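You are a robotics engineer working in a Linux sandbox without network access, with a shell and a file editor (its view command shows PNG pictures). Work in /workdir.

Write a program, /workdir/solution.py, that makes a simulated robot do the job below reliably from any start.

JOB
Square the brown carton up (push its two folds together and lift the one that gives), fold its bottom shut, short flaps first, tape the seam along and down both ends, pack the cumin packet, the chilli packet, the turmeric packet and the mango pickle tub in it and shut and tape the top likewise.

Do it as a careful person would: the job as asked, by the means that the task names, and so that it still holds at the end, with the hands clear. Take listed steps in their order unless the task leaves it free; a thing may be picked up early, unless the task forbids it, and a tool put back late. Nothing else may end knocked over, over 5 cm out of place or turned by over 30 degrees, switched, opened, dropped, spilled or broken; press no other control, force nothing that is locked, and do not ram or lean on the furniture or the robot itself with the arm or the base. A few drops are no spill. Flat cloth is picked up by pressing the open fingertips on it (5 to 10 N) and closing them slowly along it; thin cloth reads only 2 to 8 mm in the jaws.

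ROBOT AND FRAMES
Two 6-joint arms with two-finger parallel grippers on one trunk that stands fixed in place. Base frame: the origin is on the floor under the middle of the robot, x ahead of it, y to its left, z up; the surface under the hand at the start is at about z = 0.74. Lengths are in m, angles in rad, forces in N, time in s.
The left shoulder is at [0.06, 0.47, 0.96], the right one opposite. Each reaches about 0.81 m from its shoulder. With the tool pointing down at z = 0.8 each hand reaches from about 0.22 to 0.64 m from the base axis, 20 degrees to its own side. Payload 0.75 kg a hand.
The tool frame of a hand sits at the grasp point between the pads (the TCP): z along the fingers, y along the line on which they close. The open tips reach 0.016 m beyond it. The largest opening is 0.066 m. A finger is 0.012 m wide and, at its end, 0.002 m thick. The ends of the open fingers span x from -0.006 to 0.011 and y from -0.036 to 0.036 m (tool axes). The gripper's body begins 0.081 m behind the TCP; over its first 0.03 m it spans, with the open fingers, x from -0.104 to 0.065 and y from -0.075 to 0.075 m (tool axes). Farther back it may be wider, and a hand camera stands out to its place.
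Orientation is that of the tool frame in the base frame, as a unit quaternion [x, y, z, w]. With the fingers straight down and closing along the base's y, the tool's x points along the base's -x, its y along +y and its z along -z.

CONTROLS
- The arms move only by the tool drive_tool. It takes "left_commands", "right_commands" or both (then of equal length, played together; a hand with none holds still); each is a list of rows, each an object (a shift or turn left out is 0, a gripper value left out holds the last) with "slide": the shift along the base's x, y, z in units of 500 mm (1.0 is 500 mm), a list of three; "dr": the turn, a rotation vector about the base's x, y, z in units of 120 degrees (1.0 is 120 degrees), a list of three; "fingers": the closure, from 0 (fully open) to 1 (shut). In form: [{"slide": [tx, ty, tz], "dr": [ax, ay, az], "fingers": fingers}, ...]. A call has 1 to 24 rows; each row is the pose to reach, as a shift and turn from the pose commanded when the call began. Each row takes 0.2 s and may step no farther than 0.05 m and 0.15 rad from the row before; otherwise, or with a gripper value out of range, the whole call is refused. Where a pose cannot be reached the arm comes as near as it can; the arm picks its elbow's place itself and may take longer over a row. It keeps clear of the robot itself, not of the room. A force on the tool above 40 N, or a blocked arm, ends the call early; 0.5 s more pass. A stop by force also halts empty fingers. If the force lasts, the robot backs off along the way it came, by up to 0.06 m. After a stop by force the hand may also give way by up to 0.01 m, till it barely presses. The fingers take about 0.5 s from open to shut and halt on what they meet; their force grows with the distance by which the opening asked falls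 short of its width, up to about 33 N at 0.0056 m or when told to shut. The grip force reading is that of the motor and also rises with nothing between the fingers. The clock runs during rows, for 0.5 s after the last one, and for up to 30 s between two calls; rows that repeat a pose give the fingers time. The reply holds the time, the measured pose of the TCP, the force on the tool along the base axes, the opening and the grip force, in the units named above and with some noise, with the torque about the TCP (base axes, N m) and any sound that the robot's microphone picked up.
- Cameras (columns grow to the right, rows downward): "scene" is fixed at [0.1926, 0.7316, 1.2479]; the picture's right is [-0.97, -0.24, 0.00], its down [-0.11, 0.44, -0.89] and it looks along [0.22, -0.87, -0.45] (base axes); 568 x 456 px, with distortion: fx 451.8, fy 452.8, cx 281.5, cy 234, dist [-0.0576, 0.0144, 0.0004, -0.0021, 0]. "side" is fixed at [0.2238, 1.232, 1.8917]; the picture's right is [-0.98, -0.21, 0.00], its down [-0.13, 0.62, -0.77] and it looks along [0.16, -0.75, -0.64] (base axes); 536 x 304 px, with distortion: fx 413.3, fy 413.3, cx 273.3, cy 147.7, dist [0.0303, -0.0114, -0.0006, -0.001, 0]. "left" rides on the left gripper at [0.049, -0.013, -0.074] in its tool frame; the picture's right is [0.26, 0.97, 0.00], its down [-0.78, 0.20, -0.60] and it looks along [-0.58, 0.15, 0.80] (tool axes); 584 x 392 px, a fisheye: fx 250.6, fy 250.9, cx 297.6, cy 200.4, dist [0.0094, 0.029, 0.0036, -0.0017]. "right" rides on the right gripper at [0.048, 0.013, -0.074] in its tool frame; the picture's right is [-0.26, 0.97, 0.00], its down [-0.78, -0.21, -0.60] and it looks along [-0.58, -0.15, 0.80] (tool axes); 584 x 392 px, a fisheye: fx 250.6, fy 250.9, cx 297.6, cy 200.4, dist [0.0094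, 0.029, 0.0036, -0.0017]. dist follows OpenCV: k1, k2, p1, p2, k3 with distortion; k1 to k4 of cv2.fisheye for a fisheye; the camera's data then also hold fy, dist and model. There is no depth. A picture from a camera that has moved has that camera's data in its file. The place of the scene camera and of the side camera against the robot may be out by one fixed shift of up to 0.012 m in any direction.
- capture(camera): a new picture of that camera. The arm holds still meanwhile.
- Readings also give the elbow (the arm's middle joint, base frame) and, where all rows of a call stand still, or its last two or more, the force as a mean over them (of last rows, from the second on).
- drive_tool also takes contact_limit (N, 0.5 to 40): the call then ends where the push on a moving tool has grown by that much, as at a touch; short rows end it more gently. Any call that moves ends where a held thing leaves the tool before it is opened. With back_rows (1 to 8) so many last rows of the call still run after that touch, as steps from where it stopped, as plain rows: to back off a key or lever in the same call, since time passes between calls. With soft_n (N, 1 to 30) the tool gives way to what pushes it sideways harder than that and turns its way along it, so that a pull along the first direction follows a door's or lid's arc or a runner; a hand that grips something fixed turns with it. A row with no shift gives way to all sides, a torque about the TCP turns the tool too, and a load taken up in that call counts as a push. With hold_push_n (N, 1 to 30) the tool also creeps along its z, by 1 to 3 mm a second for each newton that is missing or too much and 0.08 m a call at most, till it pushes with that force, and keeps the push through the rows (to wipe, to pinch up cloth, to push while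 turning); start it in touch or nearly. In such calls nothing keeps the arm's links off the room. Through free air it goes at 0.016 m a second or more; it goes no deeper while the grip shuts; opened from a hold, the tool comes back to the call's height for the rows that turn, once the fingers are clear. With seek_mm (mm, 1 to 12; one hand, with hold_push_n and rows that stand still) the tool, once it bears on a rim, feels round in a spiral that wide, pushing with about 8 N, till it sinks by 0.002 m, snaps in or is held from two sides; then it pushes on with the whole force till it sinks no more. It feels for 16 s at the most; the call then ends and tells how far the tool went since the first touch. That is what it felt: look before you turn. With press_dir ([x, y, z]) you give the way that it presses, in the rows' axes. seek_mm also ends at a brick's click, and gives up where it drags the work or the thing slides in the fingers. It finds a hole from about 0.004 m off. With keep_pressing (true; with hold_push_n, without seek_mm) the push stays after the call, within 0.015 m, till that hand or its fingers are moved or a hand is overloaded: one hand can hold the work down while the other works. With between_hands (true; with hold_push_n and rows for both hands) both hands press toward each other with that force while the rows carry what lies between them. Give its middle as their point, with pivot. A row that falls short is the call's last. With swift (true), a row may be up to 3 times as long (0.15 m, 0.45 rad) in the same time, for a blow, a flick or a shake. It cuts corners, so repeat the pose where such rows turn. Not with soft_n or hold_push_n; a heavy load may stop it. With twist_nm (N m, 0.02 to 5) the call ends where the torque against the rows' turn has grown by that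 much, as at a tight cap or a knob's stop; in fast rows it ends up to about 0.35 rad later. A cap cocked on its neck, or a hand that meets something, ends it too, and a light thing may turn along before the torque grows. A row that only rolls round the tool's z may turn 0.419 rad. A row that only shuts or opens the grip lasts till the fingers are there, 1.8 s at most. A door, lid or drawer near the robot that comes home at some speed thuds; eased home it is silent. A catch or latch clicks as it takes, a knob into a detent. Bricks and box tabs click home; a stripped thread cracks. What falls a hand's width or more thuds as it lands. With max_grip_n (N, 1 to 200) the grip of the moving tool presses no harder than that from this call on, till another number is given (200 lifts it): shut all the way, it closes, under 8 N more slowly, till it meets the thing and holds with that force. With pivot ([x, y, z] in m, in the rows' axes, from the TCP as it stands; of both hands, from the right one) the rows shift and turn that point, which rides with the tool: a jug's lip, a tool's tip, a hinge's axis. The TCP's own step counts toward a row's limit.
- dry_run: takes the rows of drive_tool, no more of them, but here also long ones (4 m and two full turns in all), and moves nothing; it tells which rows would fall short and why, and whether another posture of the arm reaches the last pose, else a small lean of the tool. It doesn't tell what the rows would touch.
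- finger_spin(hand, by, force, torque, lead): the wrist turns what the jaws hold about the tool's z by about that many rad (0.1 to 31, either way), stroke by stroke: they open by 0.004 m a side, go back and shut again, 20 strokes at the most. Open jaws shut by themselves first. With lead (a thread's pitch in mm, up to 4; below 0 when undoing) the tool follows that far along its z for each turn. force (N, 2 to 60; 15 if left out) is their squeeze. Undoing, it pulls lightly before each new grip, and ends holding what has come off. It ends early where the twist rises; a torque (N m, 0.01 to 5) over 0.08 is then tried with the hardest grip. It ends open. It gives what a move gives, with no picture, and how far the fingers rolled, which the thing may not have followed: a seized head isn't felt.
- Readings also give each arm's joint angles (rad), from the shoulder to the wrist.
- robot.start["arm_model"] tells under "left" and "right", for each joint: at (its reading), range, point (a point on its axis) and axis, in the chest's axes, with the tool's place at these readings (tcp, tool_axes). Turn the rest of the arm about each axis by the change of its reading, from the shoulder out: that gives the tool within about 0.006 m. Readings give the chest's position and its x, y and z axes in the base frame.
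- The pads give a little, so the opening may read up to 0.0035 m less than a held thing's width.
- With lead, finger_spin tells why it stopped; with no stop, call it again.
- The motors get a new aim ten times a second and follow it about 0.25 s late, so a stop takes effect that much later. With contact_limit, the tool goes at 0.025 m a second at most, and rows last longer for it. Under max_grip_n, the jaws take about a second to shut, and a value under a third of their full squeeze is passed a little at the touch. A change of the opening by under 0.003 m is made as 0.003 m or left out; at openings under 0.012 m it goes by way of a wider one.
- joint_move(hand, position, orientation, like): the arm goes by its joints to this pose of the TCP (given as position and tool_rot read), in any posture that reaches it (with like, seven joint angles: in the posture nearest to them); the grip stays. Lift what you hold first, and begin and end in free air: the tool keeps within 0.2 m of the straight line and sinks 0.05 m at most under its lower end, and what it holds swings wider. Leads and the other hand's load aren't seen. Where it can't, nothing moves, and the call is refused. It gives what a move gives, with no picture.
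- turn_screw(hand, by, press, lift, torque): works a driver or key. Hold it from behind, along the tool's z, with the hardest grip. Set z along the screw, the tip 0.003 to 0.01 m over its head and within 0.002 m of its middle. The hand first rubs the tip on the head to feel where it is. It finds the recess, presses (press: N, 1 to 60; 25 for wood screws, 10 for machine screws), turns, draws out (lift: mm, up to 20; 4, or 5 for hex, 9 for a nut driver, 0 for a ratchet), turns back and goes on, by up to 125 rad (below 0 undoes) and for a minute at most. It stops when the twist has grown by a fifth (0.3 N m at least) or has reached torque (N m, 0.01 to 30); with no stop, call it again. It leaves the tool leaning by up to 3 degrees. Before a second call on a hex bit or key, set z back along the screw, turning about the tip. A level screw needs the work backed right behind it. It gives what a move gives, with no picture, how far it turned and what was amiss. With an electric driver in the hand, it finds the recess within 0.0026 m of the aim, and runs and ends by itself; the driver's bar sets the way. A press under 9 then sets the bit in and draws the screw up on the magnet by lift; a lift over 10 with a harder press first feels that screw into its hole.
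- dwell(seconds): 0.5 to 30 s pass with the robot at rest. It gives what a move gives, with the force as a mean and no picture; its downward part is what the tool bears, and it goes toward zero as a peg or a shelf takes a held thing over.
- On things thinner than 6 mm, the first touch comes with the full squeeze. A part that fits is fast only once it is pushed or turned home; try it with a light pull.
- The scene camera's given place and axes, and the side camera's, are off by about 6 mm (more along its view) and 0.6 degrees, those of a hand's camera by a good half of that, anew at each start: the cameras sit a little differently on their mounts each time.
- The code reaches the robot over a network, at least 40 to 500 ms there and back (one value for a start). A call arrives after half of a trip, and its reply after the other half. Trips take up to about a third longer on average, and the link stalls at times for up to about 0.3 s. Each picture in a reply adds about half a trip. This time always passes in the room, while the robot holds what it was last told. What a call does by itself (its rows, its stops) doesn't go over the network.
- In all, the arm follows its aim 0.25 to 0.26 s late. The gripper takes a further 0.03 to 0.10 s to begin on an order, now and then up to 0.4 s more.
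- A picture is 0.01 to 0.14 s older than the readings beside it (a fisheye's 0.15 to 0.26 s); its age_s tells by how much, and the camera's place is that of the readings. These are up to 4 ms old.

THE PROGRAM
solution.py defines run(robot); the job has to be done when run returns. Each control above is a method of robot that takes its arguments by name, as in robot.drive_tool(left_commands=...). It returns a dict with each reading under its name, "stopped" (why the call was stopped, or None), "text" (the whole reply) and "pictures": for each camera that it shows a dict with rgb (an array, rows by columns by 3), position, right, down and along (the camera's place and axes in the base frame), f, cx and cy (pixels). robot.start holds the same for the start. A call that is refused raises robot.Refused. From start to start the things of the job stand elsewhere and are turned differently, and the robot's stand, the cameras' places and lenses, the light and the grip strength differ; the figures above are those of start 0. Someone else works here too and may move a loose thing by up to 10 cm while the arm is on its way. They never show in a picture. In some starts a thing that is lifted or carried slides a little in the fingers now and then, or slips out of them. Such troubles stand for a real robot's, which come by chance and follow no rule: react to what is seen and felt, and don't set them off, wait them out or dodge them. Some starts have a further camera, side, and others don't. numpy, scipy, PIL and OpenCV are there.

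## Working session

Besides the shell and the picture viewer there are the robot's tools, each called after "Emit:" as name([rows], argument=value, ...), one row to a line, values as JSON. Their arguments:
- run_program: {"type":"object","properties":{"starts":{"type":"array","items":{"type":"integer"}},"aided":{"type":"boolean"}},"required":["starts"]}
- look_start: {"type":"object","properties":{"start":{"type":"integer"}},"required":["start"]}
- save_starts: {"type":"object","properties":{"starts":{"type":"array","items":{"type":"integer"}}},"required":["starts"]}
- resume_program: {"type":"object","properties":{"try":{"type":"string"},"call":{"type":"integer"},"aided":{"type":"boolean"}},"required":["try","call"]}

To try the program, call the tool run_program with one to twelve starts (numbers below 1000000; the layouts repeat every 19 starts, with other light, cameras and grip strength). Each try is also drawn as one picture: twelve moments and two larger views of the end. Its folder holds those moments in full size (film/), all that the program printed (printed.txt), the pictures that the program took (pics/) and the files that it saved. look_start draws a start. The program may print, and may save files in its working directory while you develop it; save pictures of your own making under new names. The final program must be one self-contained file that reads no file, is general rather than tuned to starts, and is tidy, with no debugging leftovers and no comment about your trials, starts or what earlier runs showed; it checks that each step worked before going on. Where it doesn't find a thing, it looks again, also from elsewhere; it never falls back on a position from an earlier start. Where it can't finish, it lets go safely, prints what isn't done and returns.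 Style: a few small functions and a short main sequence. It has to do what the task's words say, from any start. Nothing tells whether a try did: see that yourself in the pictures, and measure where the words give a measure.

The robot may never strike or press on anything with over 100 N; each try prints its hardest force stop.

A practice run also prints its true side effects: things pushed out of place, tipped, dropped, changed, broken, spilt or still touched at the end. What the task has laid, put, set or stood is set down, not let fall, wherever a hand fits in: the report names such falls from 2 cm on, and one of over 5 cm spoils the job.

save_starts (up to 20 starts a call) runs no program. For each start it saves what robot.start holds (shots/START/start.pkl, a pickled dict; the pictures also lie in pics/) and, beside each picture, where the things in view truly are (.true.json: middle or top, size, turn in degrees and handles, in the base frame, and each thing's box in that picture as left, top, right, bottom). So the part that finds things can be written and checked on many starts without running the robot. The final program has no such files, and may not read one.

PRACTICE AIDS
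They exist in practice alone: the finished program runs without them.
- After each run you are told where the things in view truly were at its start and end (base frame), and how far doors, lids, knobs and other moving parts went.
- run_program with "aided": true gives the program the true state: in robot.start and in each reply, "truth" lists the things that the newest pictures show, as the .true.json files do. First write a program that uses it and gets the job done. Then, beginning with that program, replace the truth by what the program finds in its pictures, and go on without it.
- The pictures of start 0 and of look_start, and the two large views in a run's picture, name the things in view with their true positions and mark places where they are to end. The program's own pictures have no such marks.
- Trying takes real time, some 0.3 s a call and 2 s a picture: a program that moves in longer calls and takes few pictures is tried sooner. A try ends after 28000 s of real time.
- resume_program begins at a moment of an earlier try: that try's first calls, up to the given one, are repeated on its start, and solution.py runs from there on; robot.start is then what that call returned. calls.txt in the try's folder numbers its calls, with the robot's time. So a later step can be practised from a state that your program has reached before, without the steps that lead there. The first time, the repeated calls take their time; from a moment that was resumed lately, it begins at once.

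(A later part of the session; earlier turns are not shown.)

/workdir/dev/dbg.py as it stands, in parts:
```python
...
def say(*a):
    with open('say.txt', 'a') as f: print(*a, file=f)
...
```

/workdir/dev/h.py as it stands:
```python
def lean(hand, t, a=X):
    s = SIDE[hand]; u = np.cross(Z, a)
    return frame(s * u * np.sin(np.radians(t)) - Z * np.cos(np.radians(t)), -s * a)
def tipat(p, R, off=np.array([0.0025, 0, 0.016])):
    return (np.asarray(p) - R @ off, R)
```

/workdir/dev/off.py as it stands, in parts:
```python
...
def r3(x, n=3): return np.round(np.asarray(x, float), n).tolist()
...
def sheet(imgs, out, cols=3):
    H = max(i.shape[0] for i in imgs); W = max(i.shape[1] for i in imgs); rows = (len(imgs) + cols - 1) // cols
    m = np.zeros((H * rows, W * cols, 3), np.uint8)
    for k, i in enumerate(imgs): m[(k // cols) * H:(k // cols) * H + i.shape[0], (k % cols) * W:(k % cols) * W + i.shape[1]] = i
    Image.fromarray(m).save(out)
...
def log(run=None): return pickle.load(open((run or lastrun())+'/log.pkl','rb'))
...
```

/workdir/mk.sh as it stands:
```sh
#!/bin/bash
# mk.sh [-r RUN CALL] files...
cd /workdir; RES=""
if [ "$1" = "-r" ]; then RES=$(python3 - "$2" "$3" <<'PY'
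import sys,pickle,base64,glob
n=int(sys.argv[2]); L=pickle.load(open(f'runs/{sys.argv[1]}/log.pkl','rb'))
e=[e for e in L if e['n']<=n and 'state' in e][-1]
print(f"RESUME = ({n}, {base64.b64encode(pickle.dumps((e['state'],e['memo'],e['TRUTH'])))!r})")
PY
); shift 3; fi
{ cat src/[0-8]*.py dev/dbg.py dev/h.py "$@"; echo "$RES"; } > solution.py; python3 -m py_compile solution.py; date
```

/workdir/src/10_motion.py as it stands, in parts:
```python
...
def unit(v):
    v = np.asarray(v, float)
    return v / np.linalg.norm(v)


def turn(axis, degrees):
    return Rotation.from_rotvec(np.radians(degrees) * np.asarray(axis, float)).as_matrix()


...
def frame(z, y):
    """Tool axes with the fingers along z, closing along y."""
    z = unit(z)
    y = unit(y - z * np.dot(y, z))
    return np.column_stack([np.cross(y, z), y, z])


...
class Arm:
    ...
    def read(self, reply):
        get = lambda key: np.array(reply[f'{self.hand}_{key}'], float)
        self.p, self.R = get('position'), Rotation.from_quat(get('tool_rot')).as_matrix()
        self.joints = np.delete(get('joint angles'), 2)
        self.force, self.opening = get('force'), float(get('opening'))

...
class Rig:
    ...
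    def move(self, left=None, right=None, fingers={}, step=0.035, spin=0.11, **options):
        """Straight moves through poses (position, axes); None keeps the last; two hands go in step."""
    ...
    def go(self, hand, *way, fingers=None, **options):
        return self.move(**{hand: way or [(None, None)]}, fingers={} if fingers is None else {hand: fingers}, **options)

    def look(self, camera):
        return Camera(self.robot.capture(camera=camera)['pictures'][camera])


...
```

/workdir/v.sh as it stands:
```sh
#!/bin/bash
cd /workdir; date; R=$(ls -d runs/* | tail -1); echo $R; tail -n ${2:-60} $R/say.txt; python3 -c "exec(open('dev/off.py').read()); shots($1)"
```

View /workdir/start0/pics/000_scene.png

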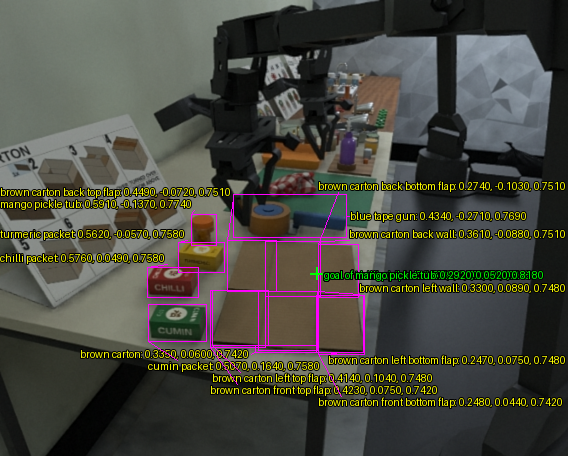

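View /workdir/tmp/a.png

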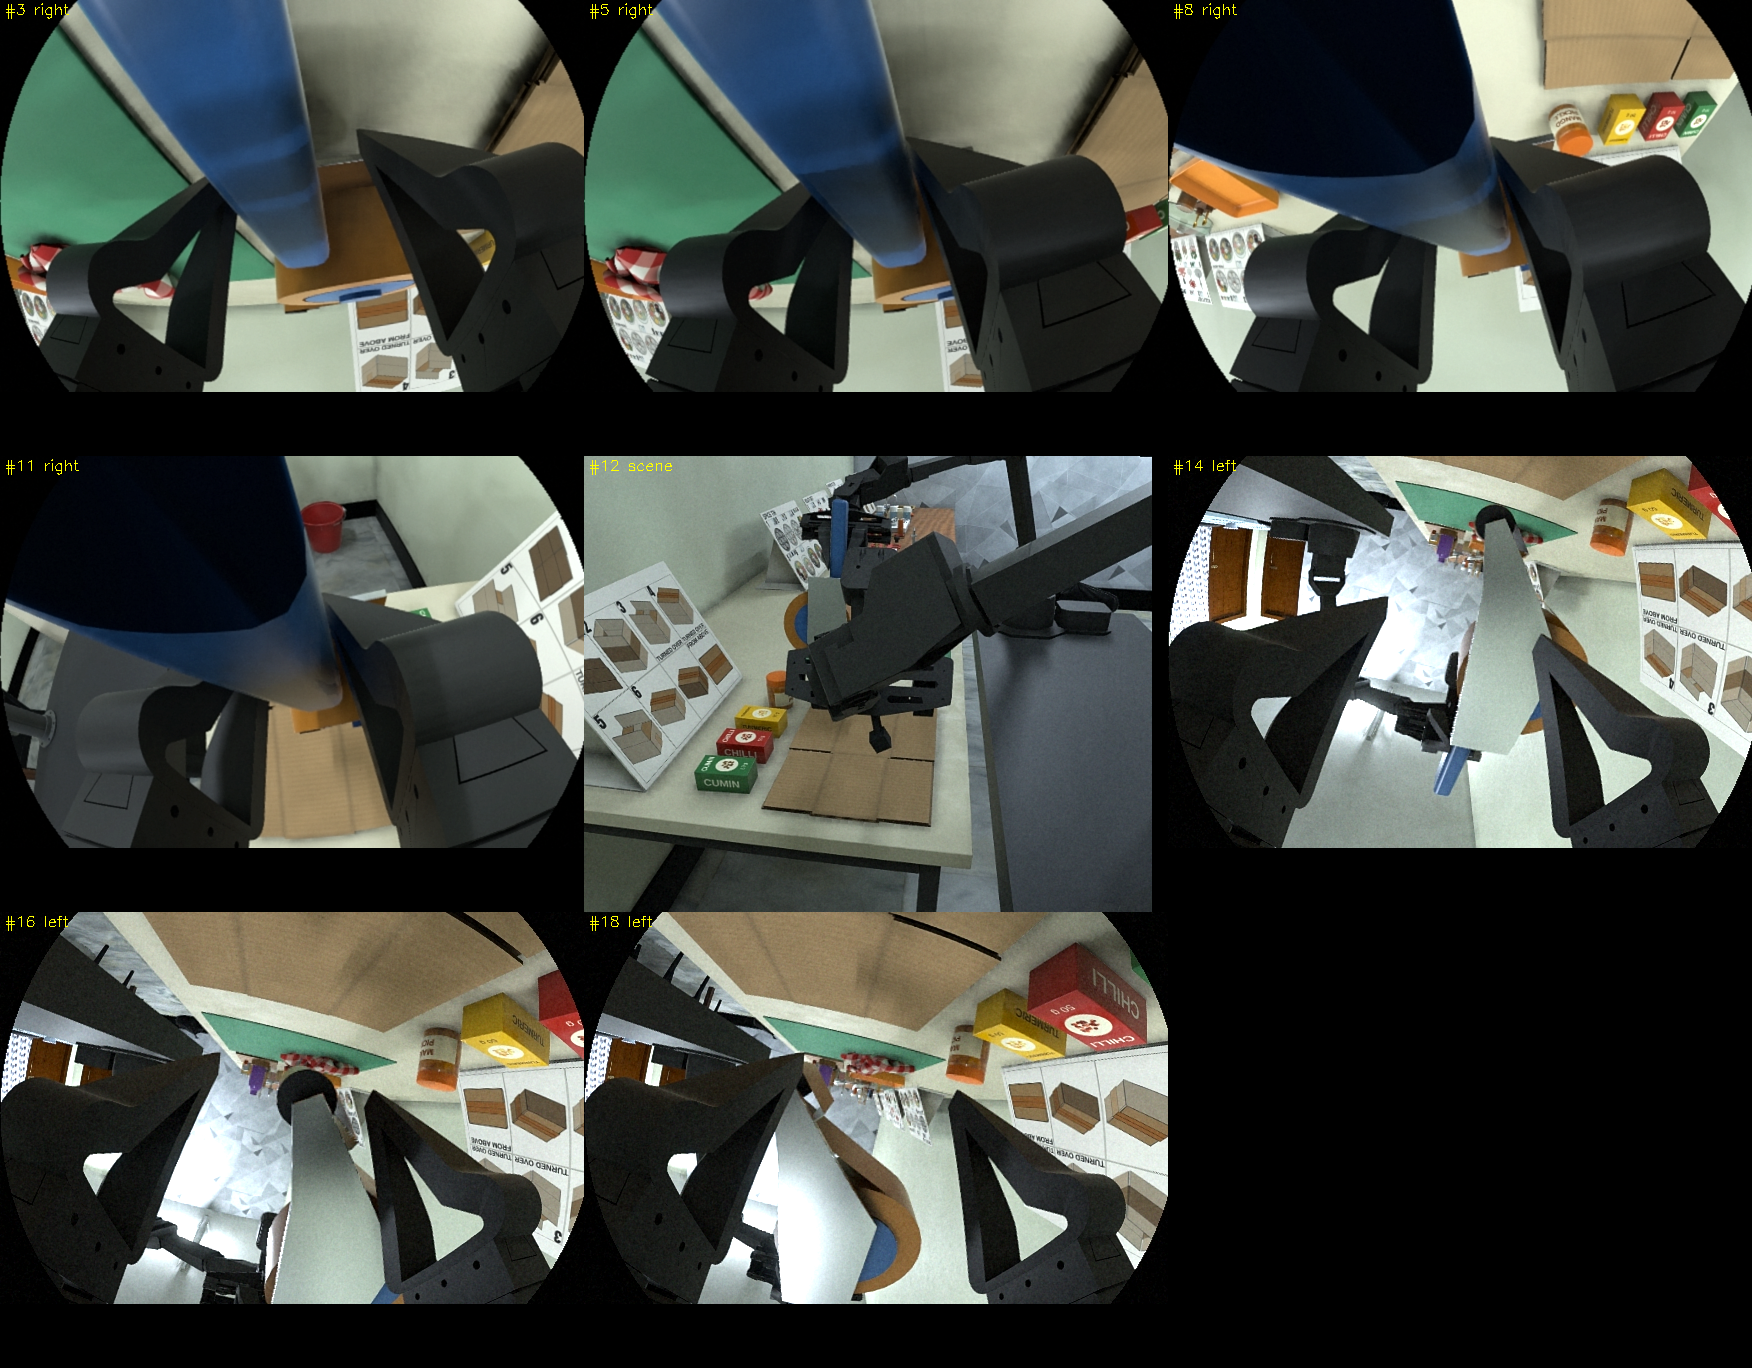

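```bash
cd /workdir && cat runs/008_start1/say.txt; cat runs/008_start1/calls.txt; ls runs/008_start1 runs/008_start1/*/; cat shots/1/pics/000_scene.true.json | head -c 4000
```

```text
#1 5s L [0.33,0.25,1] e[-1,0,-2] 0d F[-5,-1,1] o66 R [0.364,-0.284,0.815] e[-2,-1,-3] 0d F[1,2,4] o50 C [0.385, 0.07, 0.742] -90 0 lw=2 
#2 6s R [0.364,-0.284,0.765] e[-1,-1,-1] 1d F[-2,-0,4] o50 C [0.385, 0.07, 0.742] -90 0 lw=2 
#4 8s R [0.364,-0.284,0.765] e[1,-2,-2] 0d F[-2,-1,4] o22 C [0.385, 0.07, 0.742] -90 0 lw=2 
   gun [0.419, -0.261, 0.769] 3.0 0 [0.307, 0.125, 0.058] [[0.327, -0.283, 0.769]] ['blue tape gun']
#6 10s R [0.364,-0.284,0.795] e[1,-4,-2] 0d F[2,0,-11] o22 C [0.385, 0.07, 0.742] -90 0 lw=2 
   gun [0.422, -0.262, 0.789] 3.0 9 [0.307, 0.125, 0.058] [[0.33, -0.284, 0.804]] ['blue tape gun']
#7 12s R [0.364,-0.284,0.965] e[2,3,1] 0d F[0,1,-11] o22 C [0.385, 0.07, 0.742] -90 0 lw=2 
   gun [0.425, -0.259, 0.96] 2.0 11 [0.307, 0.125, 0.058] [[0.334, -0.28, 0.979]] ['blue tape gun']
#9 17s R [0.434,-0.046,1.076] e[-1,2,-6] 1d F[2,-0,-1] o22 C [0.385, 0.07, 0.742] -90 0 lw=2 
#10 18s R [0.434,-0.046,1.076] e[1,2,-6] 1d F[5,2,-2] o22 C [0.385, 0.07, 0.742] -90 0 lw=2 
   gun [0.45, -0.036, 1.003] 82.0 100 [0.307, 0.125, 0.058] [[0.43, -0.052, 1.095]] ['blue tape gun']
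#13 21s L [0.4,0.08,0.93] e[-2,-1,2] 1d F[-6,4,3] o66 C [0.385, 0.07, 0.742] -90 0 lw=2 
#15 23s L [0.4,0.02,0.87] e[0,-1,2] 0d F[-7,6,2] o66 C [0.385, 0.07, 0.742] -90 0 lw=2 
#17 24s L [0.45,0.06,0.87] e[4,2,-2] 1d F[-9,5,3] o66 C [0.385, 0.07, 0.742] -90 0 lw=2 
1 4.7 s drive_tool
2 6.3 s drive_tool
3 6.6 s capture
4 8.3 s drive_tool
5 8.6 s capture
6 10.1 s drive_tool
7 11.9 s drive_tool
8 12.2 s capture
9 17.1 s drive_tool
10 18.1 s drive_tool
11 18.4 s capture
12 18.9 s capture
13 21.0 s drive_tool
14 21.3 s capture
15 22.9 s drive_tool
16 23.1 s capture
17 24.5 s drive_tool
18 24.8 s capture
runs/008_start1:
calls.txt
film
film.png
log.pkl
pics
printed.txt
say.txt
solution.py

runs/008_start1/film/:
00_0s.png
01_6s.png
02_6s.png
03_12s.png
04_12s.png
05_17s.png
06_17s.png
07_19s.png
08_19s.png
09_24s.png
10_24s.png
11_25s.png

runs/008_start1/pics/:
000_left.json
000_left.png
000_right.json
000_right.png
000_scene.json
000_scene.png
000_side.json
000_side.png
004_right.json
004_right.png
006_right.json
006_right.png
010_right.json
010_right.png
014_right.json
014_right.png
015_scene.json
015_scene.png
017_left.json
017_left.png
019_left.json
019_left.png
022_left.json
022_left.png
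{"time_s": 0.0, "things": [{"name": "brown carton", "centre": [0.385, 0.07, 0.742], "size": [0.21, 0.101, 0.004], "yaw": -90.0, "tilt": 0, "foot_top_z": [0.74, 0.743], "box": [225, 356, 295, 367]}, {"name": "cumin packet", "centre": [0.585, 0.12, 0.758], "size": [0.048, 0.085, 0.036], "yaw": -87.0, "tilt": 0, "foot_top_z": [0.74, 0.776], "box": [110, 299, 174, 338]}, {"name": "brown carton inside", "top": [0.34, 0.07, 0.818], "size": [0.198, 0.138], "yaw": -90.0}, {"name": "chilli packet", "centre": [0.585, 0.037, 0.758], "size": [0.048, 0.085, 0.036], "yaw": -89.0, "tilt": 0, "foot_top_z": [0.74, 0.776], "box": [132, 272, 190, 308]}, {"name": "turmeric packet", "centre": [0.585, -0.047, 0.758], "size": [0.048, 0.085, 0.036], "yaw": -93.0, "tilt": 0, "foot_top_z": [0.74, 0.776], "box": [150, 249, 204, 282]}, {"name": "mango pickle tub", "centre": [0.578, -0.144, 0.774], "size": [0.052, 0.052, 0.068], "yaw": -76.0, "tilt": 0, "foot_top_z": [0.74, 0.808], "box": [182, 214, 209, 254]}, {"name": "brown carton back bottom flap", "centre": [0.296, -0.08, 0.751], "handles": [[0.266, -0.114, 0.751]], "moves": "turns", "axis": [0.0, -1.0, 0.0], "pivot": [0.334, -0.08, 0.751], "now": 0.0, "shut_open": [90.0, 0.0], "box": [305, 244, 353, 306]}, {"name": "brown carton back wall", "centre": [0.385, -0.08, 0.751], "moves": "turns", "axis": [-1.0, 0.0, 0.0], "pivot": [0.385, -0.185, 0.749], "now": 178.0, "shut_open": [90.0, 0.0], "box": [247, 240, 316, 303]}, {"name": "brown carton right bottom flap", "centre": [0.3, -0.11, 0.744], "handles": [[0.27, -0.086, 0.744]], "moves": "turns", "axis": [0.0, 1.0, -0.03], "pivot": [0.338, -0.11, 0.744], "now": -0.0, "shut_open": [90.0, 0.0]}, {"name": "brown carton right wall", "centre": [0.385, -0.11, 0.744], "moves": "turns", "axis": [-1.0, 0.0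, 0.0], "pivot": [0.385, -0.035, 0.743], "now": 2.0, "shut_open": [90.0, 0.0]}, {"name": "brown carton back top flap", "centre": [0.474, -0.08, 0.751], "handles": [[0.504, -0.08, 0.751]], "moves": "turns", "axis": [0.0, 1.0, 0.0], "pivot": [0.436, -0.08, 0.751], "now": 0.0, "shut_open": [90.0, 0.0], "box": [205, 238, 268, 297]}, {"name": "blue tape gun", "centre": [0.419, -0.267, 0.769], "size": [0.307, 0.125, 0.058], "yaw": 0.0, "tilt": 0, "foot_top_z": [0.74, 0.798], "handles": [[0.325, -0.284, 0.769]], "box": [220, 192, 353, 238]}, {"name": "brown carton front bottom flap", "centre": [0.296, 0.07, 0.742], "handles": [[0.266, 0.104, 0.742]], "moves": "turns", "axis": [0.0, 1.0, 0.0], "pivot": [0.334, 0.07, 0.742], "now": 0.0, "shut_open": [90.0, 0.0], "box": [295, 302, 350, 371]}, {"name": "brown carton left bottom flap", "centre": [0.3, 0.1, 0.748], "handles": [[0.27, 0.076, 0.749]], "moves": "turns", "axis": [0.0, -1.0, 0.03], "pivot": [0.338, 0.1, 0.748], "now": 0.0, "shut_open": [90.0, 0.0], "box": [292, 303, 348, 369]}, {"name": "brown carton left wall", "centre": [0.385, 0.1, 0.748], "moves": "turns", "axis": [-1.0, 0.0, 0.0], "pivot": [0.385, 0.025, 0.749], "now": 2.0, "shut_open": [90.0, 0.0], "box": [227, 297, 304, 365]}, {"name": "brown carton front top flap", "centre": [0.474, 0.07, 0.742], "handles": [[0.504, 0.07, 0.742]], "moves": "turns", "axis": [0.0, -1.0, 0.0], "pivot": [0.436, 0.07, 0.742], "now": 0.0, "shut_open": [90.0, 0.0], "box": [177, 293, 247, 359]}]}
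```

```bash
cd /workdir && cat > dev/e7.py <<'EOF'
def gunframe(gx, gz):
    gx = unit(gx); gz = unit(gz); return np.column_stack([gx, np.cross(gz, gx), gz])
ROLLER = np.array([0.141, -0.051, 0.0])
def gunline():
    t = TRUTH['blue tape gun']; say('   gun', t['centre'], t['yaw'], t['tilt'], t['handles'], {k: v for k, v in TRUTH.items() if 'tape' in k and k != 'blue tape gun'})
def trial(rig):
    a = rig.arm['right']
    t = TRUTH['blue tape gun']; c, h = np.array(t['centre']), np.array(t['handles'][0])
    # gun pose from truth: handle at (-0.094,-0.017,0)
    G = turn(X, 10) @ gunframe(-Z, -Y)
    say(r3(G @ [-0.094, -0.017, 0]), r3(h - c))
    rol = c + G @ ROLLER
    off = G.T @ (a.p - rol); IN = G.T @ a.R
    at = lambda p, th: (np.asarray(p) + (GG := turn(Y, th) @ gunframe(-Z, -Y)) @ off, GG @ IN)
    z0 = 0.7525 + 0.0115
    rig.move([([0.42, 0.09, 0.80], frame([0, -1, -0.9], X))], [at([0.47, -0.06, z0 + 0.02], -20)]); gunline()
    rig.look('left')
    for dz in (0.005, -0.003, -0.01):
        rig.go('right', at([0.47, -0.06, z0 + dz], -20), free=False, step=0.005)
    gunline(); rig.look('left')
    for x in (0.45, 0.41, 0.37):
        rig.go('right', at([x, -0.06, z0 - 0.01], -20), free=False, step=0.005); gunline(); rig.look('left')
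    rig.go('right', at([0.365, -0.06, z0 + 0.02], -20), free=False, step=0.005); gunline(); rig.look('left')
    for th in (0, 20, 35):
        rig.go('right', at([0.36, -0.06, z0 + 0.02], th), free=False, step=0.01, spin=0.05); gunline(); rig.look('left')
    rig.go('right', at([0.33, -0.06, z0 + 0.03], 35), free=False, step=0.005); gunline(); rig.look('left')
    rig.go('right', at([0.33, -0.06, z0 + 0.08], 35), free=False, step=0.01); gunline(); rig.look('left'); rig.look('scene')
EOF
./mk.sh -r 008_start1 10 dev/e7.py; python3 - <<'EOF'
exec(open('/workdir/dev/off.py').read())
def gunframe(gx, gz):
    gx = unit(gx); gz = unit(gz); return np.column_stack([gx, np.cross(gz, gx), gz])
for s in (10,-10):
    G = turn(X, s) @ gunframe(-Z, -Y); print(s, G@[-0.094,-0.017,0])
print(np.array([0.43,-0.052,1.095])-[0.45,-0.036,1.003])
print(turn(Y,-20)@(-Z))
EOF
```

```text
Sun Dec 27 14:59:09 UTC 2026
10 [-0.017  -0.0163  0.0926]
-10 [-0.017   0.0163  0.0926]
[-0.02  -0.016  0.092]
[ 0.342   0.     -0.9397]
```

Emit:
resume_program(try="008_start1", call=10, aided=true)

```text
start 1: the program ran to its end; ended at 49 s after 25 calls; force stops 0; side effects: parcel gun is still touched; picture: runs/009_start1/film.png
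truly, at the start (base frame, m): brown carton middle [0.385, 0.07, 0.742], turned -90.0 degrees; cumin packet middle [0.585, 0.12, 0.758], turned -87.0 degrees; brown carton inside top [0.34, 0.07, 0.818], turned -90.0 degrees; chilli packet middle [0.585, 0.037, 0.758], turned -89.0 degrees; turmeric packet middle [0.585, -0.047, 0.758], turned -93.0 degrees; mango pickle tub middle [0.578, -0.144, 0.774], turned -76.0 degrees; brown carton back bottom flap middle [0.296, -0.08, 0.751], turned to 0.0 degrees (shut 90.0, open 0.0); brown carton back wall middle [0.385, -0.08, 0.751], turned to 178.0 degrees (shut 90.0, open 0.0); brown carton right bottom flap middle [0.3, -0.11, 0.744], turned to -0.0 degrees (shut 90.0, open 0.0); brown carton right wall middle [0.385, -0.11, 0.744], turned to 2.0 degrees (shut 90.0, open 0.0); brown carton back top flap middle [0.474, -0.08, 0.751], turned to 0.0 degrees (shut 90.0, open 0.0); blue tape gun middle [0.419, -0.267, 0.769], turned 0.0 degrees; brown carton front bottom flap middle [0.296, 0.07, 0.742], turned to 0.0 degrees (shut 90.0, open 0.0); brown carton left bottom flap middle [0.3, 0.1, 0.748], turned to 0.0 degrees (shut 90.0, open 0.0); brown carton left wall middle [0.385, 0.1, 0.748], turned to 2.0 degrees (shut 90.0, open 0.0); brown carton front top flap middle [0.474, 0.07, 0.742], turned to 0.0 degrees (shut 90.0, open 0.0)
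truly, at the end (base frame, m): brown carton middle [0.385, 0.07, 0.742], turned -90.0 degrees; cumin packet middle [0.585, 0.12, 0.758], turned -87.0 degrees; brown carton inside top [0.34, 0.07, 0.818], turned -90.0 degrees; chilli packet middle [0.585, 0.037, 0.758], turned -89.0 degrees; turmeric packet middle [0.585, -0.047, 0.758], turned -93.0 degrees; mango pickle tub middle [0.578, -0.144, 0.774], turned -76.0 degrees; brown carton left wall middle [0.385, 0.1, 0.748], turned to 2.0 degrees (shut 90.0, open 0.0); brown carton left top flap middle [0.47, 0.1, 0.748], turned to 0.0 degrees (shut 90.0, open 0.0); brown carton front top flap middle [0.474, 0.07, 0.742], turned to 0.0 degrees (shut 90.0, open 0.0); blue tape gun middle [0.459, -0.059, 0.924], turned -179.0 degrees; brown carton left bottom flap middle [0.3, 0.1, 0.748], turned to 0.0 degrees (shut 90.0, open 0.0); brown carton front bottom flap middle [0.296, 0.07, 0.742], turned to 0.0 degrees (shut 90.0, open 0.0); brown carton back wall middle [0.385, -0.08, 0.751], turned to 178.0 degrees (shut 90.0, open 0.0); brown carton back top flap middle [0.474, -0.08, 0.751], turned to 0.5 degrees (shut 90.0, open 0.0); brown carton right wall middle [0.385, -0.11, 0.744], turned to 2.0 degrees (shut 90.0, open 0.0); brown carton back bottom flap middle [0.296, -0.08, 0.751], turned to 0.0 degrees (shut 90.0, open 0.0)
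truly, parts that move: brown carton back bottom flap turns from 90 (shut) to 0 (open) degrees: 0 at the start, 0 to 0 on the way, 0 at the end; brown carton back wall turns from 90 (shut) to 0 (open) degrees: 178 at the start, 178 to 178 on the way, 178 at the end; brown carton right bottom flap turns from 90 (shut) to 0 (open) degrees: -0 at the start, -0 to -0 on the way, -0 at the end; brown carton right wall turns from 90 (shut) to 0 (open) degrees: 2 at the start, 2 to 2 on the way, 2 at the end; brown carton back top flap turns from 90 (shut) to 0 (open) degrees: 0 at the start, 0 to 0.5 on the way, 0.5 at the end; brown carton front bottom flap turns from 90 (shut) to 0 (open) degrees: 0 at the start, 0 to 0 on the way, 0 at the end; brown carton left bottom flap turns from 90 (shut) to 0 (open) degrees: 0 at the start, 0 to 0 on the way, 0 at the end; brown carton left wall turns from 90 (shut) to 0 (open) degrees: 2 at the start, 2 to 2 on the way, 2 at the end
```

```bash
cd /workdir && ./v.sh "cols=4,scale=0.8,gain=1.1"; cat runs/009_start1/printed.txt
```

```text
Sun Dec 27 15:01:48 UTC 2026
runs/009_start1
[-0.017, -0.016, 0.093] [-0.02, -0.016, 0.092]
#11 21s L [0.42,0.09,0.8] e[-1,0,0] 0d F[-6,6,3] o66 R [0.432,-0.056,0.992] e[-1,-3,4] 0d F[13,9,-6] o22 C [0.385, 0.07, 0.742] -90 0 lw=2 
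   gun [0.464, -0.061, 0.941] 1.0 89 [[0.414, -0.062, 1.022]] {}
#13 22s R [0.432,-0.056,0.977] e[1,-1,4] 1d F[1,-0,1] o22 C [0.385, 0.07, 0.742] -90 0 lw=2 
#14 24s R [0.432,-0.056,0.969] e[-0,-1,3] 1d F[1,-0,1] o22 C [0.385, 0.07, 0.742] -90 0 lw=2 
#15 25s R [0.432,-0.056,0.962] e[1,0,7] 1d F[1,-0,3] o22 C [0.385, 0.07, 0.742] -90 0 lw=2 
   gun [0.466, -0.057, 0.914] 3.0 90 [[0.415, -0.06, 0.994]] {}
#17 27s R [0.412,-0.056,0.962] e[2,0,6] 1d F[11,8,-5] o22 C [0.385, 0.07, 0.742] -90 0 lw=2 
   gun [0.448, -0.057, 0.914] 2.0 90 [[0.396, -0.06, 0.994]] {}
#19 30s R [0.372,-0.056,0.962] e[1,-0,7] 1d F[11,8,-5] o22 C [0.385, 0.07, 0.742] -90 0 lw=2 
   gun [0.407, -0.058, 0.915] 2.0 90 [[0.355, -0.06, 0.994]] {}
#21 33s R [0.332,-0.056,0.962] e[1,-1,6] 1d F[8,8,-5] o22 C [0.385, 0.07, 0.742] -90 0 lw=2 
   gun [0.367, -0.059, 0.915] 2.0 90 [[0.315, -0.061, 0.994]] {}
#23 35s R [0.327,-0.056,0.992] e[-1,-1,2] 1d F[2,0,-11] o22 C [0.385, 0.07, 0.742] -90 0 lw=2 
   gun [0.361, -0.06, 0.941] 2.0 90 [[0.309, -0.062, 1.02]] {}
#25 38s R [0.396,-0.056,0.993] e[-1,-1,4] 1d F[-11,-7,-6] o22 C [0.385, 0.07, 0.742] -90 0 lw=2 
   gun [0.411, -0.06, 0.931] 4.0 90 [[0.389, -0.061, 1.024]] {}
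#27 41s R [0.465,-0.056,0.968] e[1,-0,4] 1d F[-15,-7,-4] o22 C [0.385, 0.07, 0.742] -90 0 lw=2 
   gun [0.461, -0.06, 0.901] -179.0 90 [[0.472, -0.06, 0.996]] {}
#29 43s R [0.509,-0.056,0.934] e[-0,1,3] 1d F[-20,-10,-3] o22 C [0.385, 0.07, 0.742] -90 0 lw=2 
   gun [0.489, -0.058, 0.869] -179.0 90 [[0.524, -0.058, 0.958]] {}
#31 46s R [0.479,-0.056,0.944] e[2,-1,-4] 1d F[20,10,-7] o22 C [0.385, 0.07, 0.742] -90 0 lw=2 
   gun [0.459, -0.06, 0.873] -179.0 90 [[0.495, -0.06, 0.961]] {}
#33 48s R [0.479,-0.056,0.994] e[2,-0,-2] 1d F[2,1,-11] o22 C [0.385, 0.07, 0.742] -90 0 lw=2 
   gun [0.459, -0.059, 0.924] -179.0 90 [[0.496, -0.059, 1.012]] {}
```

View /workdir/tmp/a.png

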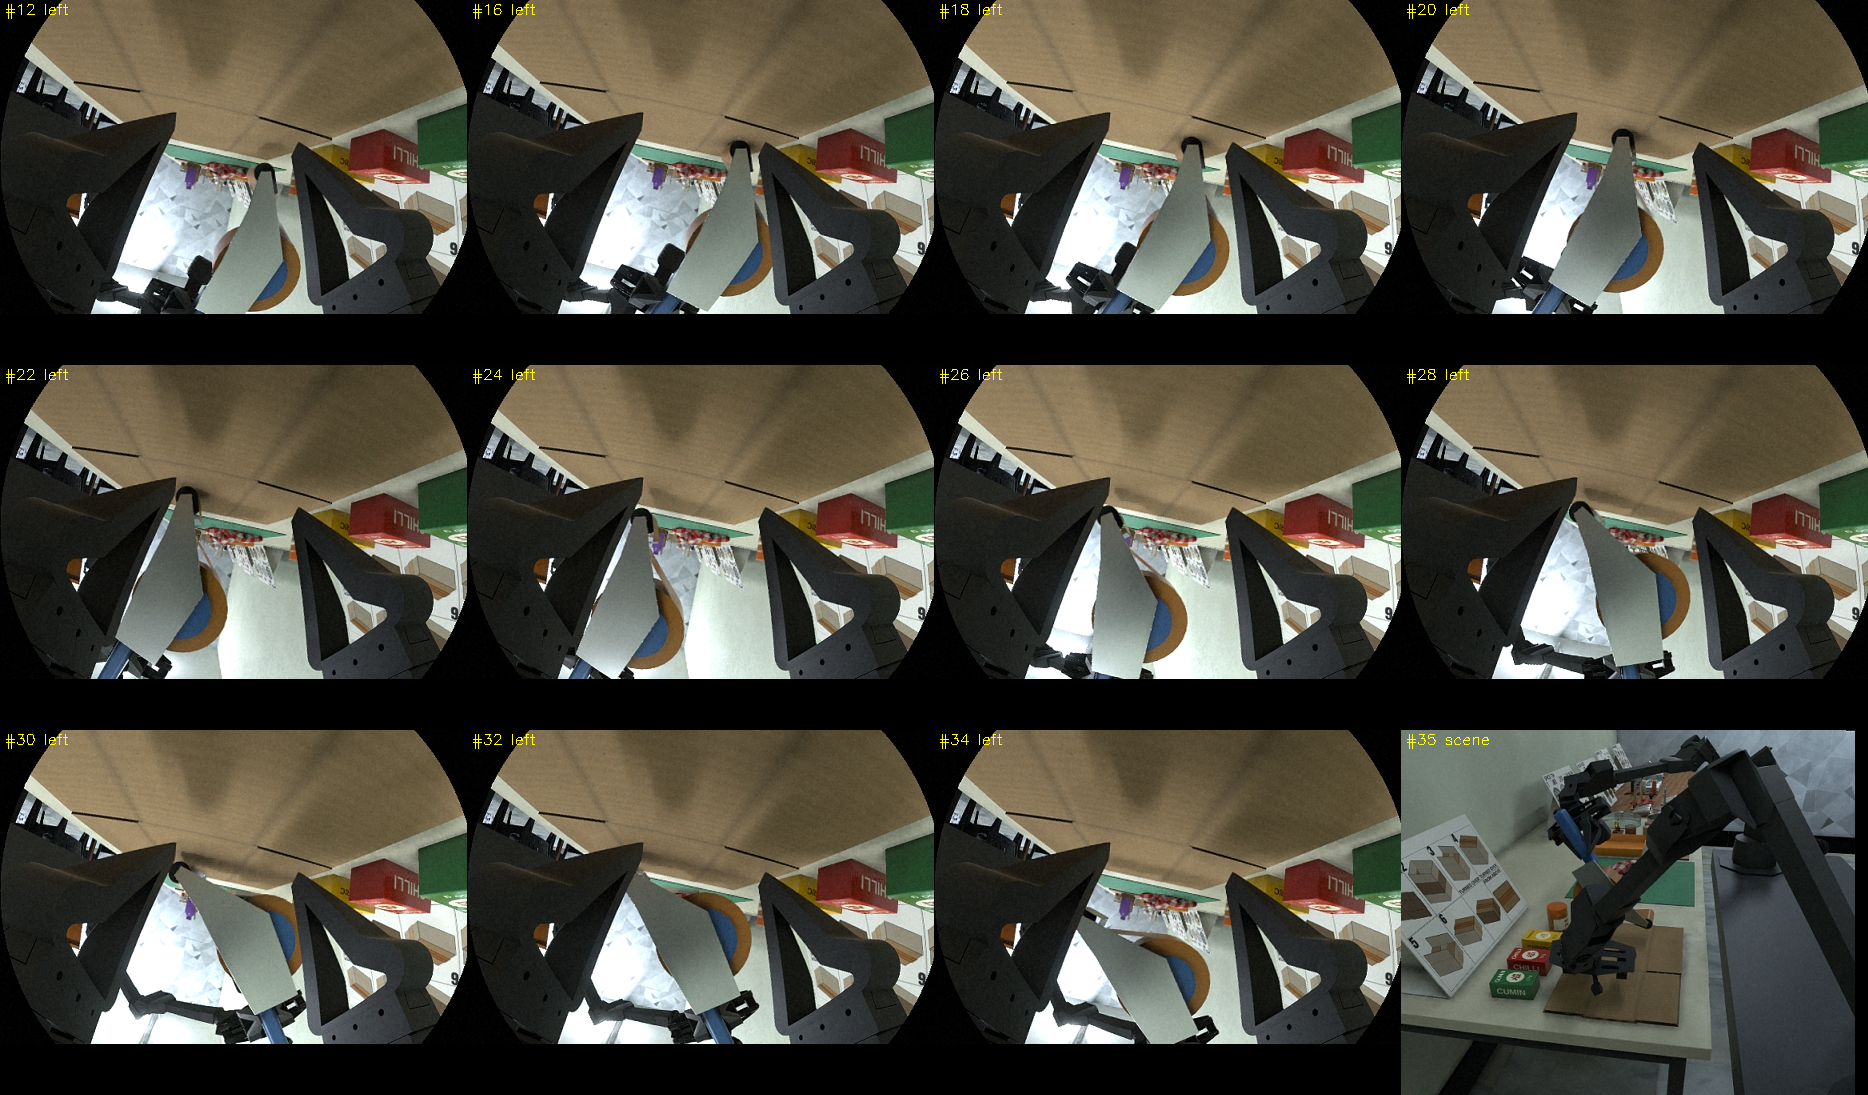

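```bash
cd /workdir && python3 - <<'EOF'
exec(open('/workdir/dev/off.py').read())
L=[e for e in log('runs/009_start1') if e['cam']]
ims=[]
for n,(x0,y0) in {12:(250,150),16:(260,130),22:(160,110),24:(150,140),28:(170,140),34:(160,190)}.items():
    e=[e for e in L if e['n']==n][0]; im=e['pic']['rgb'][y0:y0+150,x0:x0+170]
    ims.append(cv2.resize(np.clip(im*1.2,0,255).astype(np.uint8),None,fx=3.4,fy=3.4,interpolation=cv2.INTER_CUBIC))
sheet(ims,'tmp/a.png',3)
EOF
```

```text
(no output)
```

View /workdir/tmp/a.png

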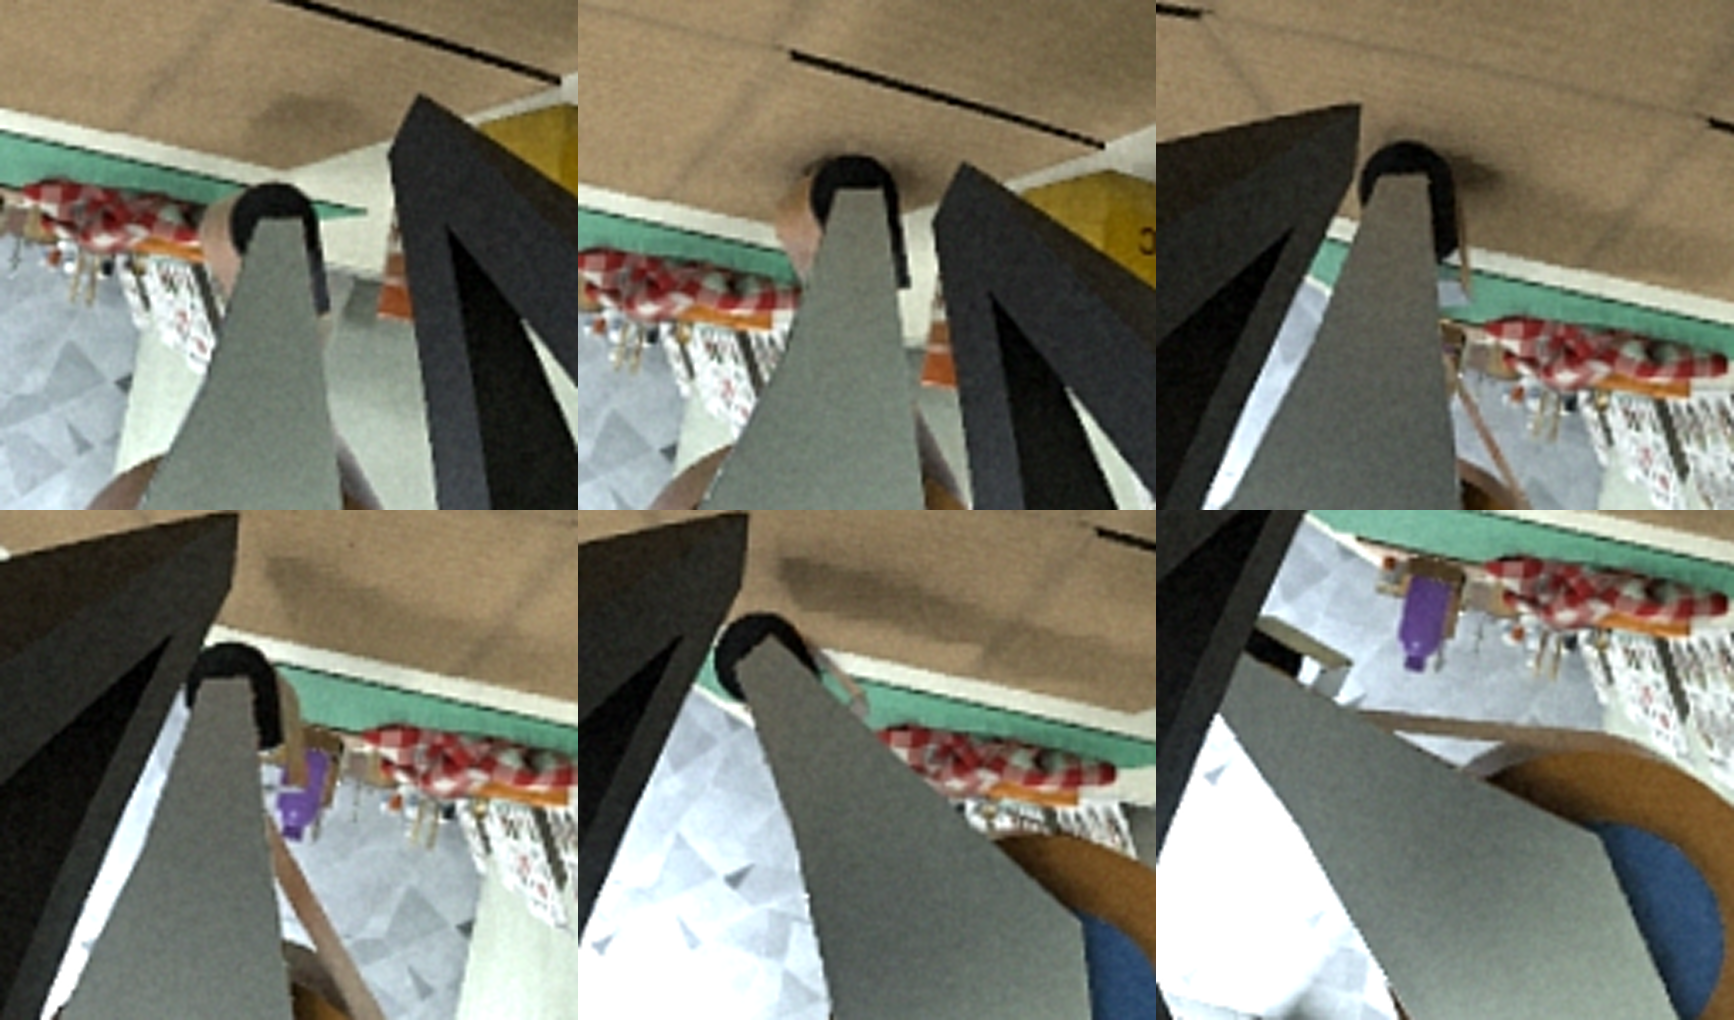

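View /workdir/runs/009_start1/film.png

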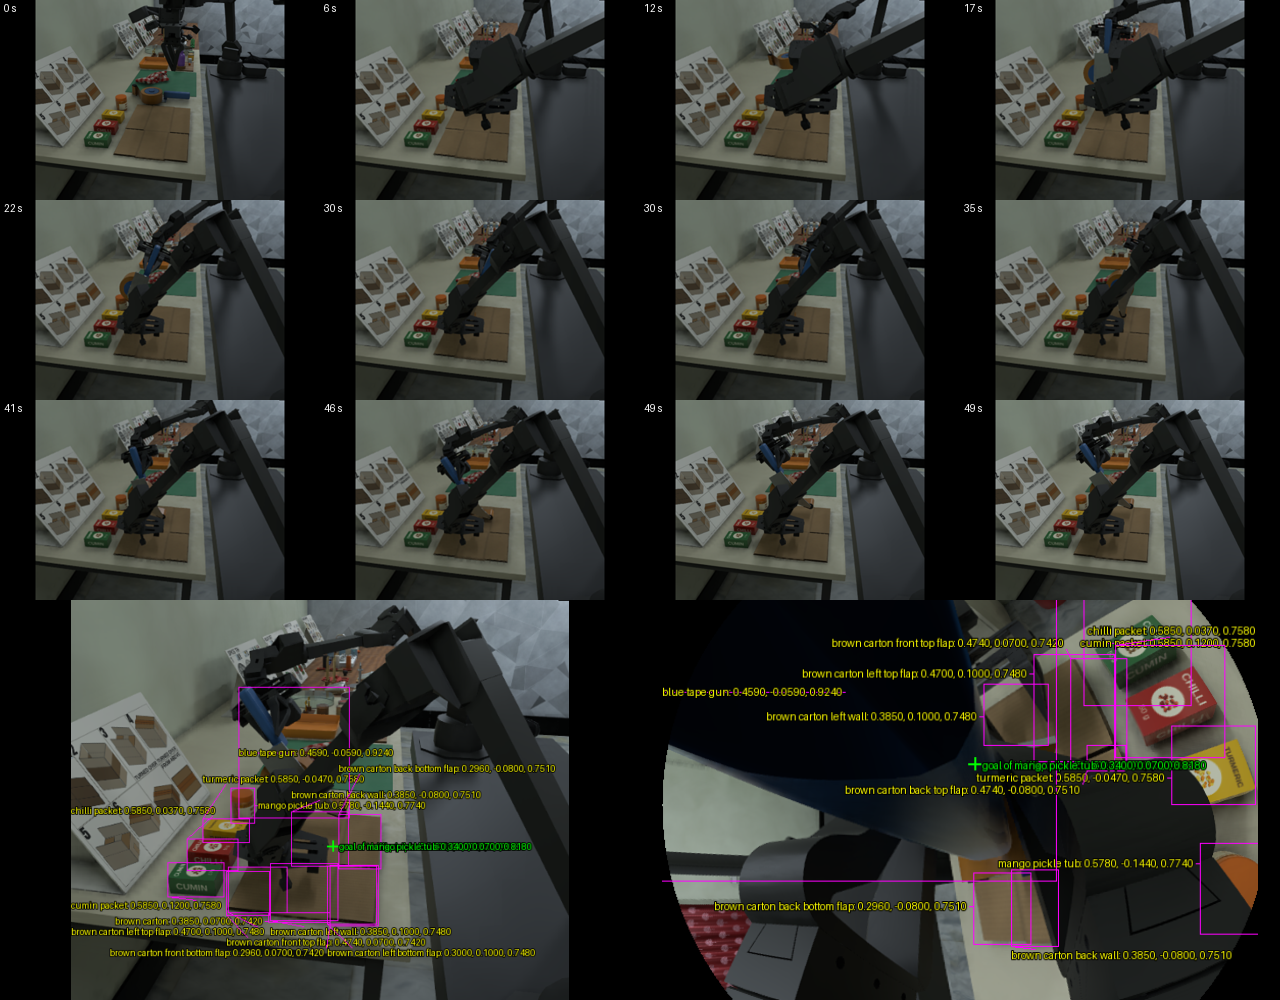

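```bash
cd /workdir && cat > dev/e7.py <<'EOF'
def gunframe(gx, gz):
    gx = unit(gx); gz = unit(gz); return np.column_stack([gx, np.cross(gz, gx), gz])
ROLLER = np.array([0.141, -0.051, 0.0])
def gunline():
    t = TRUTH['blue tape gun']; say('   gun', t['centre'], t['yaw'], t['tilt'], t['handles'], {k: v for k, v in TRUTH.items() if 'tape' in k and k != 'blue tape gun'})
def trial(rig):
    a = rig.arm['right']
    t = TRUTH['blue tape gun']; c, h = np.array(t['centre']), np.array(t['handles'][0])
    G = turn(X, 10) @ gunframe(-Z, -Y)
    rol = c + G @ ROLLER
    off = G.T @ (a.p - rol); IN = G.T @ a.R
    at = lambda p, th: (np.asarray(p) + (GG := turn(Y, th) @ gunframe(-Z, -Y)) @ off, GG @ IN)
    z0 = 0.7525 + 0.0115
    rig.move([([0.42, 0.06, 0.83], frame([0, -1, -1.2], X))], [at([0.47, -0.06, z0 + 0.02], -10)]); gunline()
    for dz in (-0.01, -0.02, -0.03):
        rig.go('right', at([0.47, -0.06, z0 + dz], -10), free=False, step=0.005)
    gunline(); rig.look('left')
    for x in (0.45, 0.41, 0.37):
        rig.go('right', at([x, -0.06, z0 - 0.03], -10), free=False, step=0.005); gunline(); rig.look('left')
    rig.go('right', at([0.365, -0.06, z0 + 0.02], -10), free=False, step=0.005); gunline(); rig.look('left')
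    for th in (15, 35):
        rig.go('right', at([0.36, -0.06, z0 + 0.02], th), free=False, step=0.01, spin=0.05); gunline(); rig.look('left')
    rig.go('right', at([0.33, -0.06, z0 + 0.08], 35), free=False, step=0.01); gunline(); rig.look('left')
EOF
./mk.sh -r 008_start1 10 dev/e7.py
```

```text
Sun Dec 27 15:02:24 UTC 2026
```

Emit:
resume_program(try="008_start1", call=10, aided=true)

```text
start 1: the program ran to its end; ended at 45 s after 19 calls; force stops 0; side effects: parcel gun is still touched; picture: runs/010_start1/film.png
truly, at the start (base frame, m): brown carton middle [0.385, 0.07, 0.742], turned -90.0 degrees; cumin packet middle [0.585, 0.12, 0.758], turned -87.0 degrees; brown carton inside top [0.34, 0.07, 0.818], turned -90.0 degrees; chilli packet middle [0.585, 0.037, 0.758], turned -89.0 degrees; turmeric packet middle [0.585, -0.047, 0.758], turned -93.0 degrees; mango pickle tub middle [0.578, -0.144, 0.774], turned -76.0 degrees; brown carton back bottom flap middle [0.296, -0.08, 0.751], turned to 0.0 degrees (shut 90.0, open 0.0); brown carton back wall middle [0.385, -0.08, 0.751], turned to 178.0 degrees (shut 90.0, open 0.0); brown carton right bottom flap middle [0.3, -0.11, 0.744], turned to -0.0 degrees (shut 90.0, open 0.0); brown carton right wall middle [0.385, -0.11, 0.744], turned to 2.0 degrees (shut 90.0, open 0.0); brown carton back top flap middle [0.474, -0.08, 0.751], turned to 0.0 degrees (shut 90.0, open 0.0); blue tape gun middle [0.419, -0.267, 0.769], turned 0.0 degrees; brown carton front bottom flap middle [0.296, 0.07, 0.742], turned to 0.0 degrees (shut 90.0, open 0.0); brown carton left bottom flap middle [0.3, 0.1, 0.748], turned to 0.0 degrees (shut 90.0, open 0.0); brown carton left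 wall middle [0.385, 0.1, 0.748], turned to 2.0 degrees (shut 90.0, open 0.0); brown carton front top flap middle [0.474, 0.07, 0.742], turned to 0.0 degrees (shut 90.0, open 0.0)
truly, at the end (base frame, m): brown carton middle [0.385, 0.07, 0.742], turned -90.0 degrees; cumin packet middle [0.585, 0.12, 0.758], turned -87.0 degrees; brown carton inside top [0.34, 0.07, 0.818], turned -90.0 degrees; chilli packet middle [0.585, 0.037, 0.758], turned -89.0 degrees; turmeric packet middle [0.585, -0.047, 0.758], turned -93.0 degrees; mango pickle tub middle [0.578, -0.144, 0.774], turned -76.0 degrees; blue tape gun middle [0.459, -0.061, 0.92], turned -176.0 degrees; brown carton left wall middle [0.385, 0.1, 0.748], turned to 2.0 degrees (shut 90.0, open 0.0); brown carton front top flap middle [0.474, 0.07, 0.742], turned to 0.0 degrees (shut 90.0, open 0.0); brown carton left top flap middle [0.47, 0.1, 0.748], turned to 0.0 degrees (shut 90.0, open 0.0); brown carton left bottom flap middle [0.3, 0.1, 0.748], turned to 0.0 degrees (shut 90.0, open 0.0); brown carton front bottom flap middle [0.296, 0.07, 0.742], turned to -0.0 degrees (shut 90.0, open 0.0); brown carton back wall middle [0.385, -0.08, 0.751], turned to 178.0 degrees (shut 90.0, open 0.0); brown carton back top flap middle [0.474, -0.08, 0.751], turned to 0.3 degrees (shut 90.0, open 0.0); brown carton right wall middle [0.385, -0.11, 0.744], turned to 2.0 degrees (shut 90.0, open 0.0); brown carton right top flap middle [0.47, -0.11, 0.744], turned to 0.1 degrees (shut 90.0, open 0.0)
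truly, parts that move: brown carton back bottom flap turns from 90 (shut) to 0 (open) degrees: 0 at the start, 0 to 0 on the way, 0 at the end; brown carton back wall turns from 90 (shut) to 0 (open) degrees: 178 at the start, 178 to 178 on the way, 178 at the end; brown carton right bottom flap turns from 90 (shut) to 0 (open) degrees: -0 at the start, -0 to -0 on the way, -0 at the end; brown carton right wall turns from 90 (shut) to 0 (open) degrees: 2 at the start, 2 to 2 on the way, 2 at the end; brown carton back top flap turns from 90 (shut) to 0 (open) degrees: 0 at the start, 0 to 0.5 on the way, 0.3 at the end; brown carton front bottom flap turns from 90 (shut) to 0 (open) degrees: 0 at the start, 0 to 0 on the way, -0 at the end; brown carton left bottom flap turns from 90 (shut) to 0 (open) degrees: 0 at the start, 0 to 0 on the way, 0 at the end; brown carton left wall turns from 90 (shut) to 0 (open) degrees: 2 at the start, 2 to 2 on the way, 2 at the end
```

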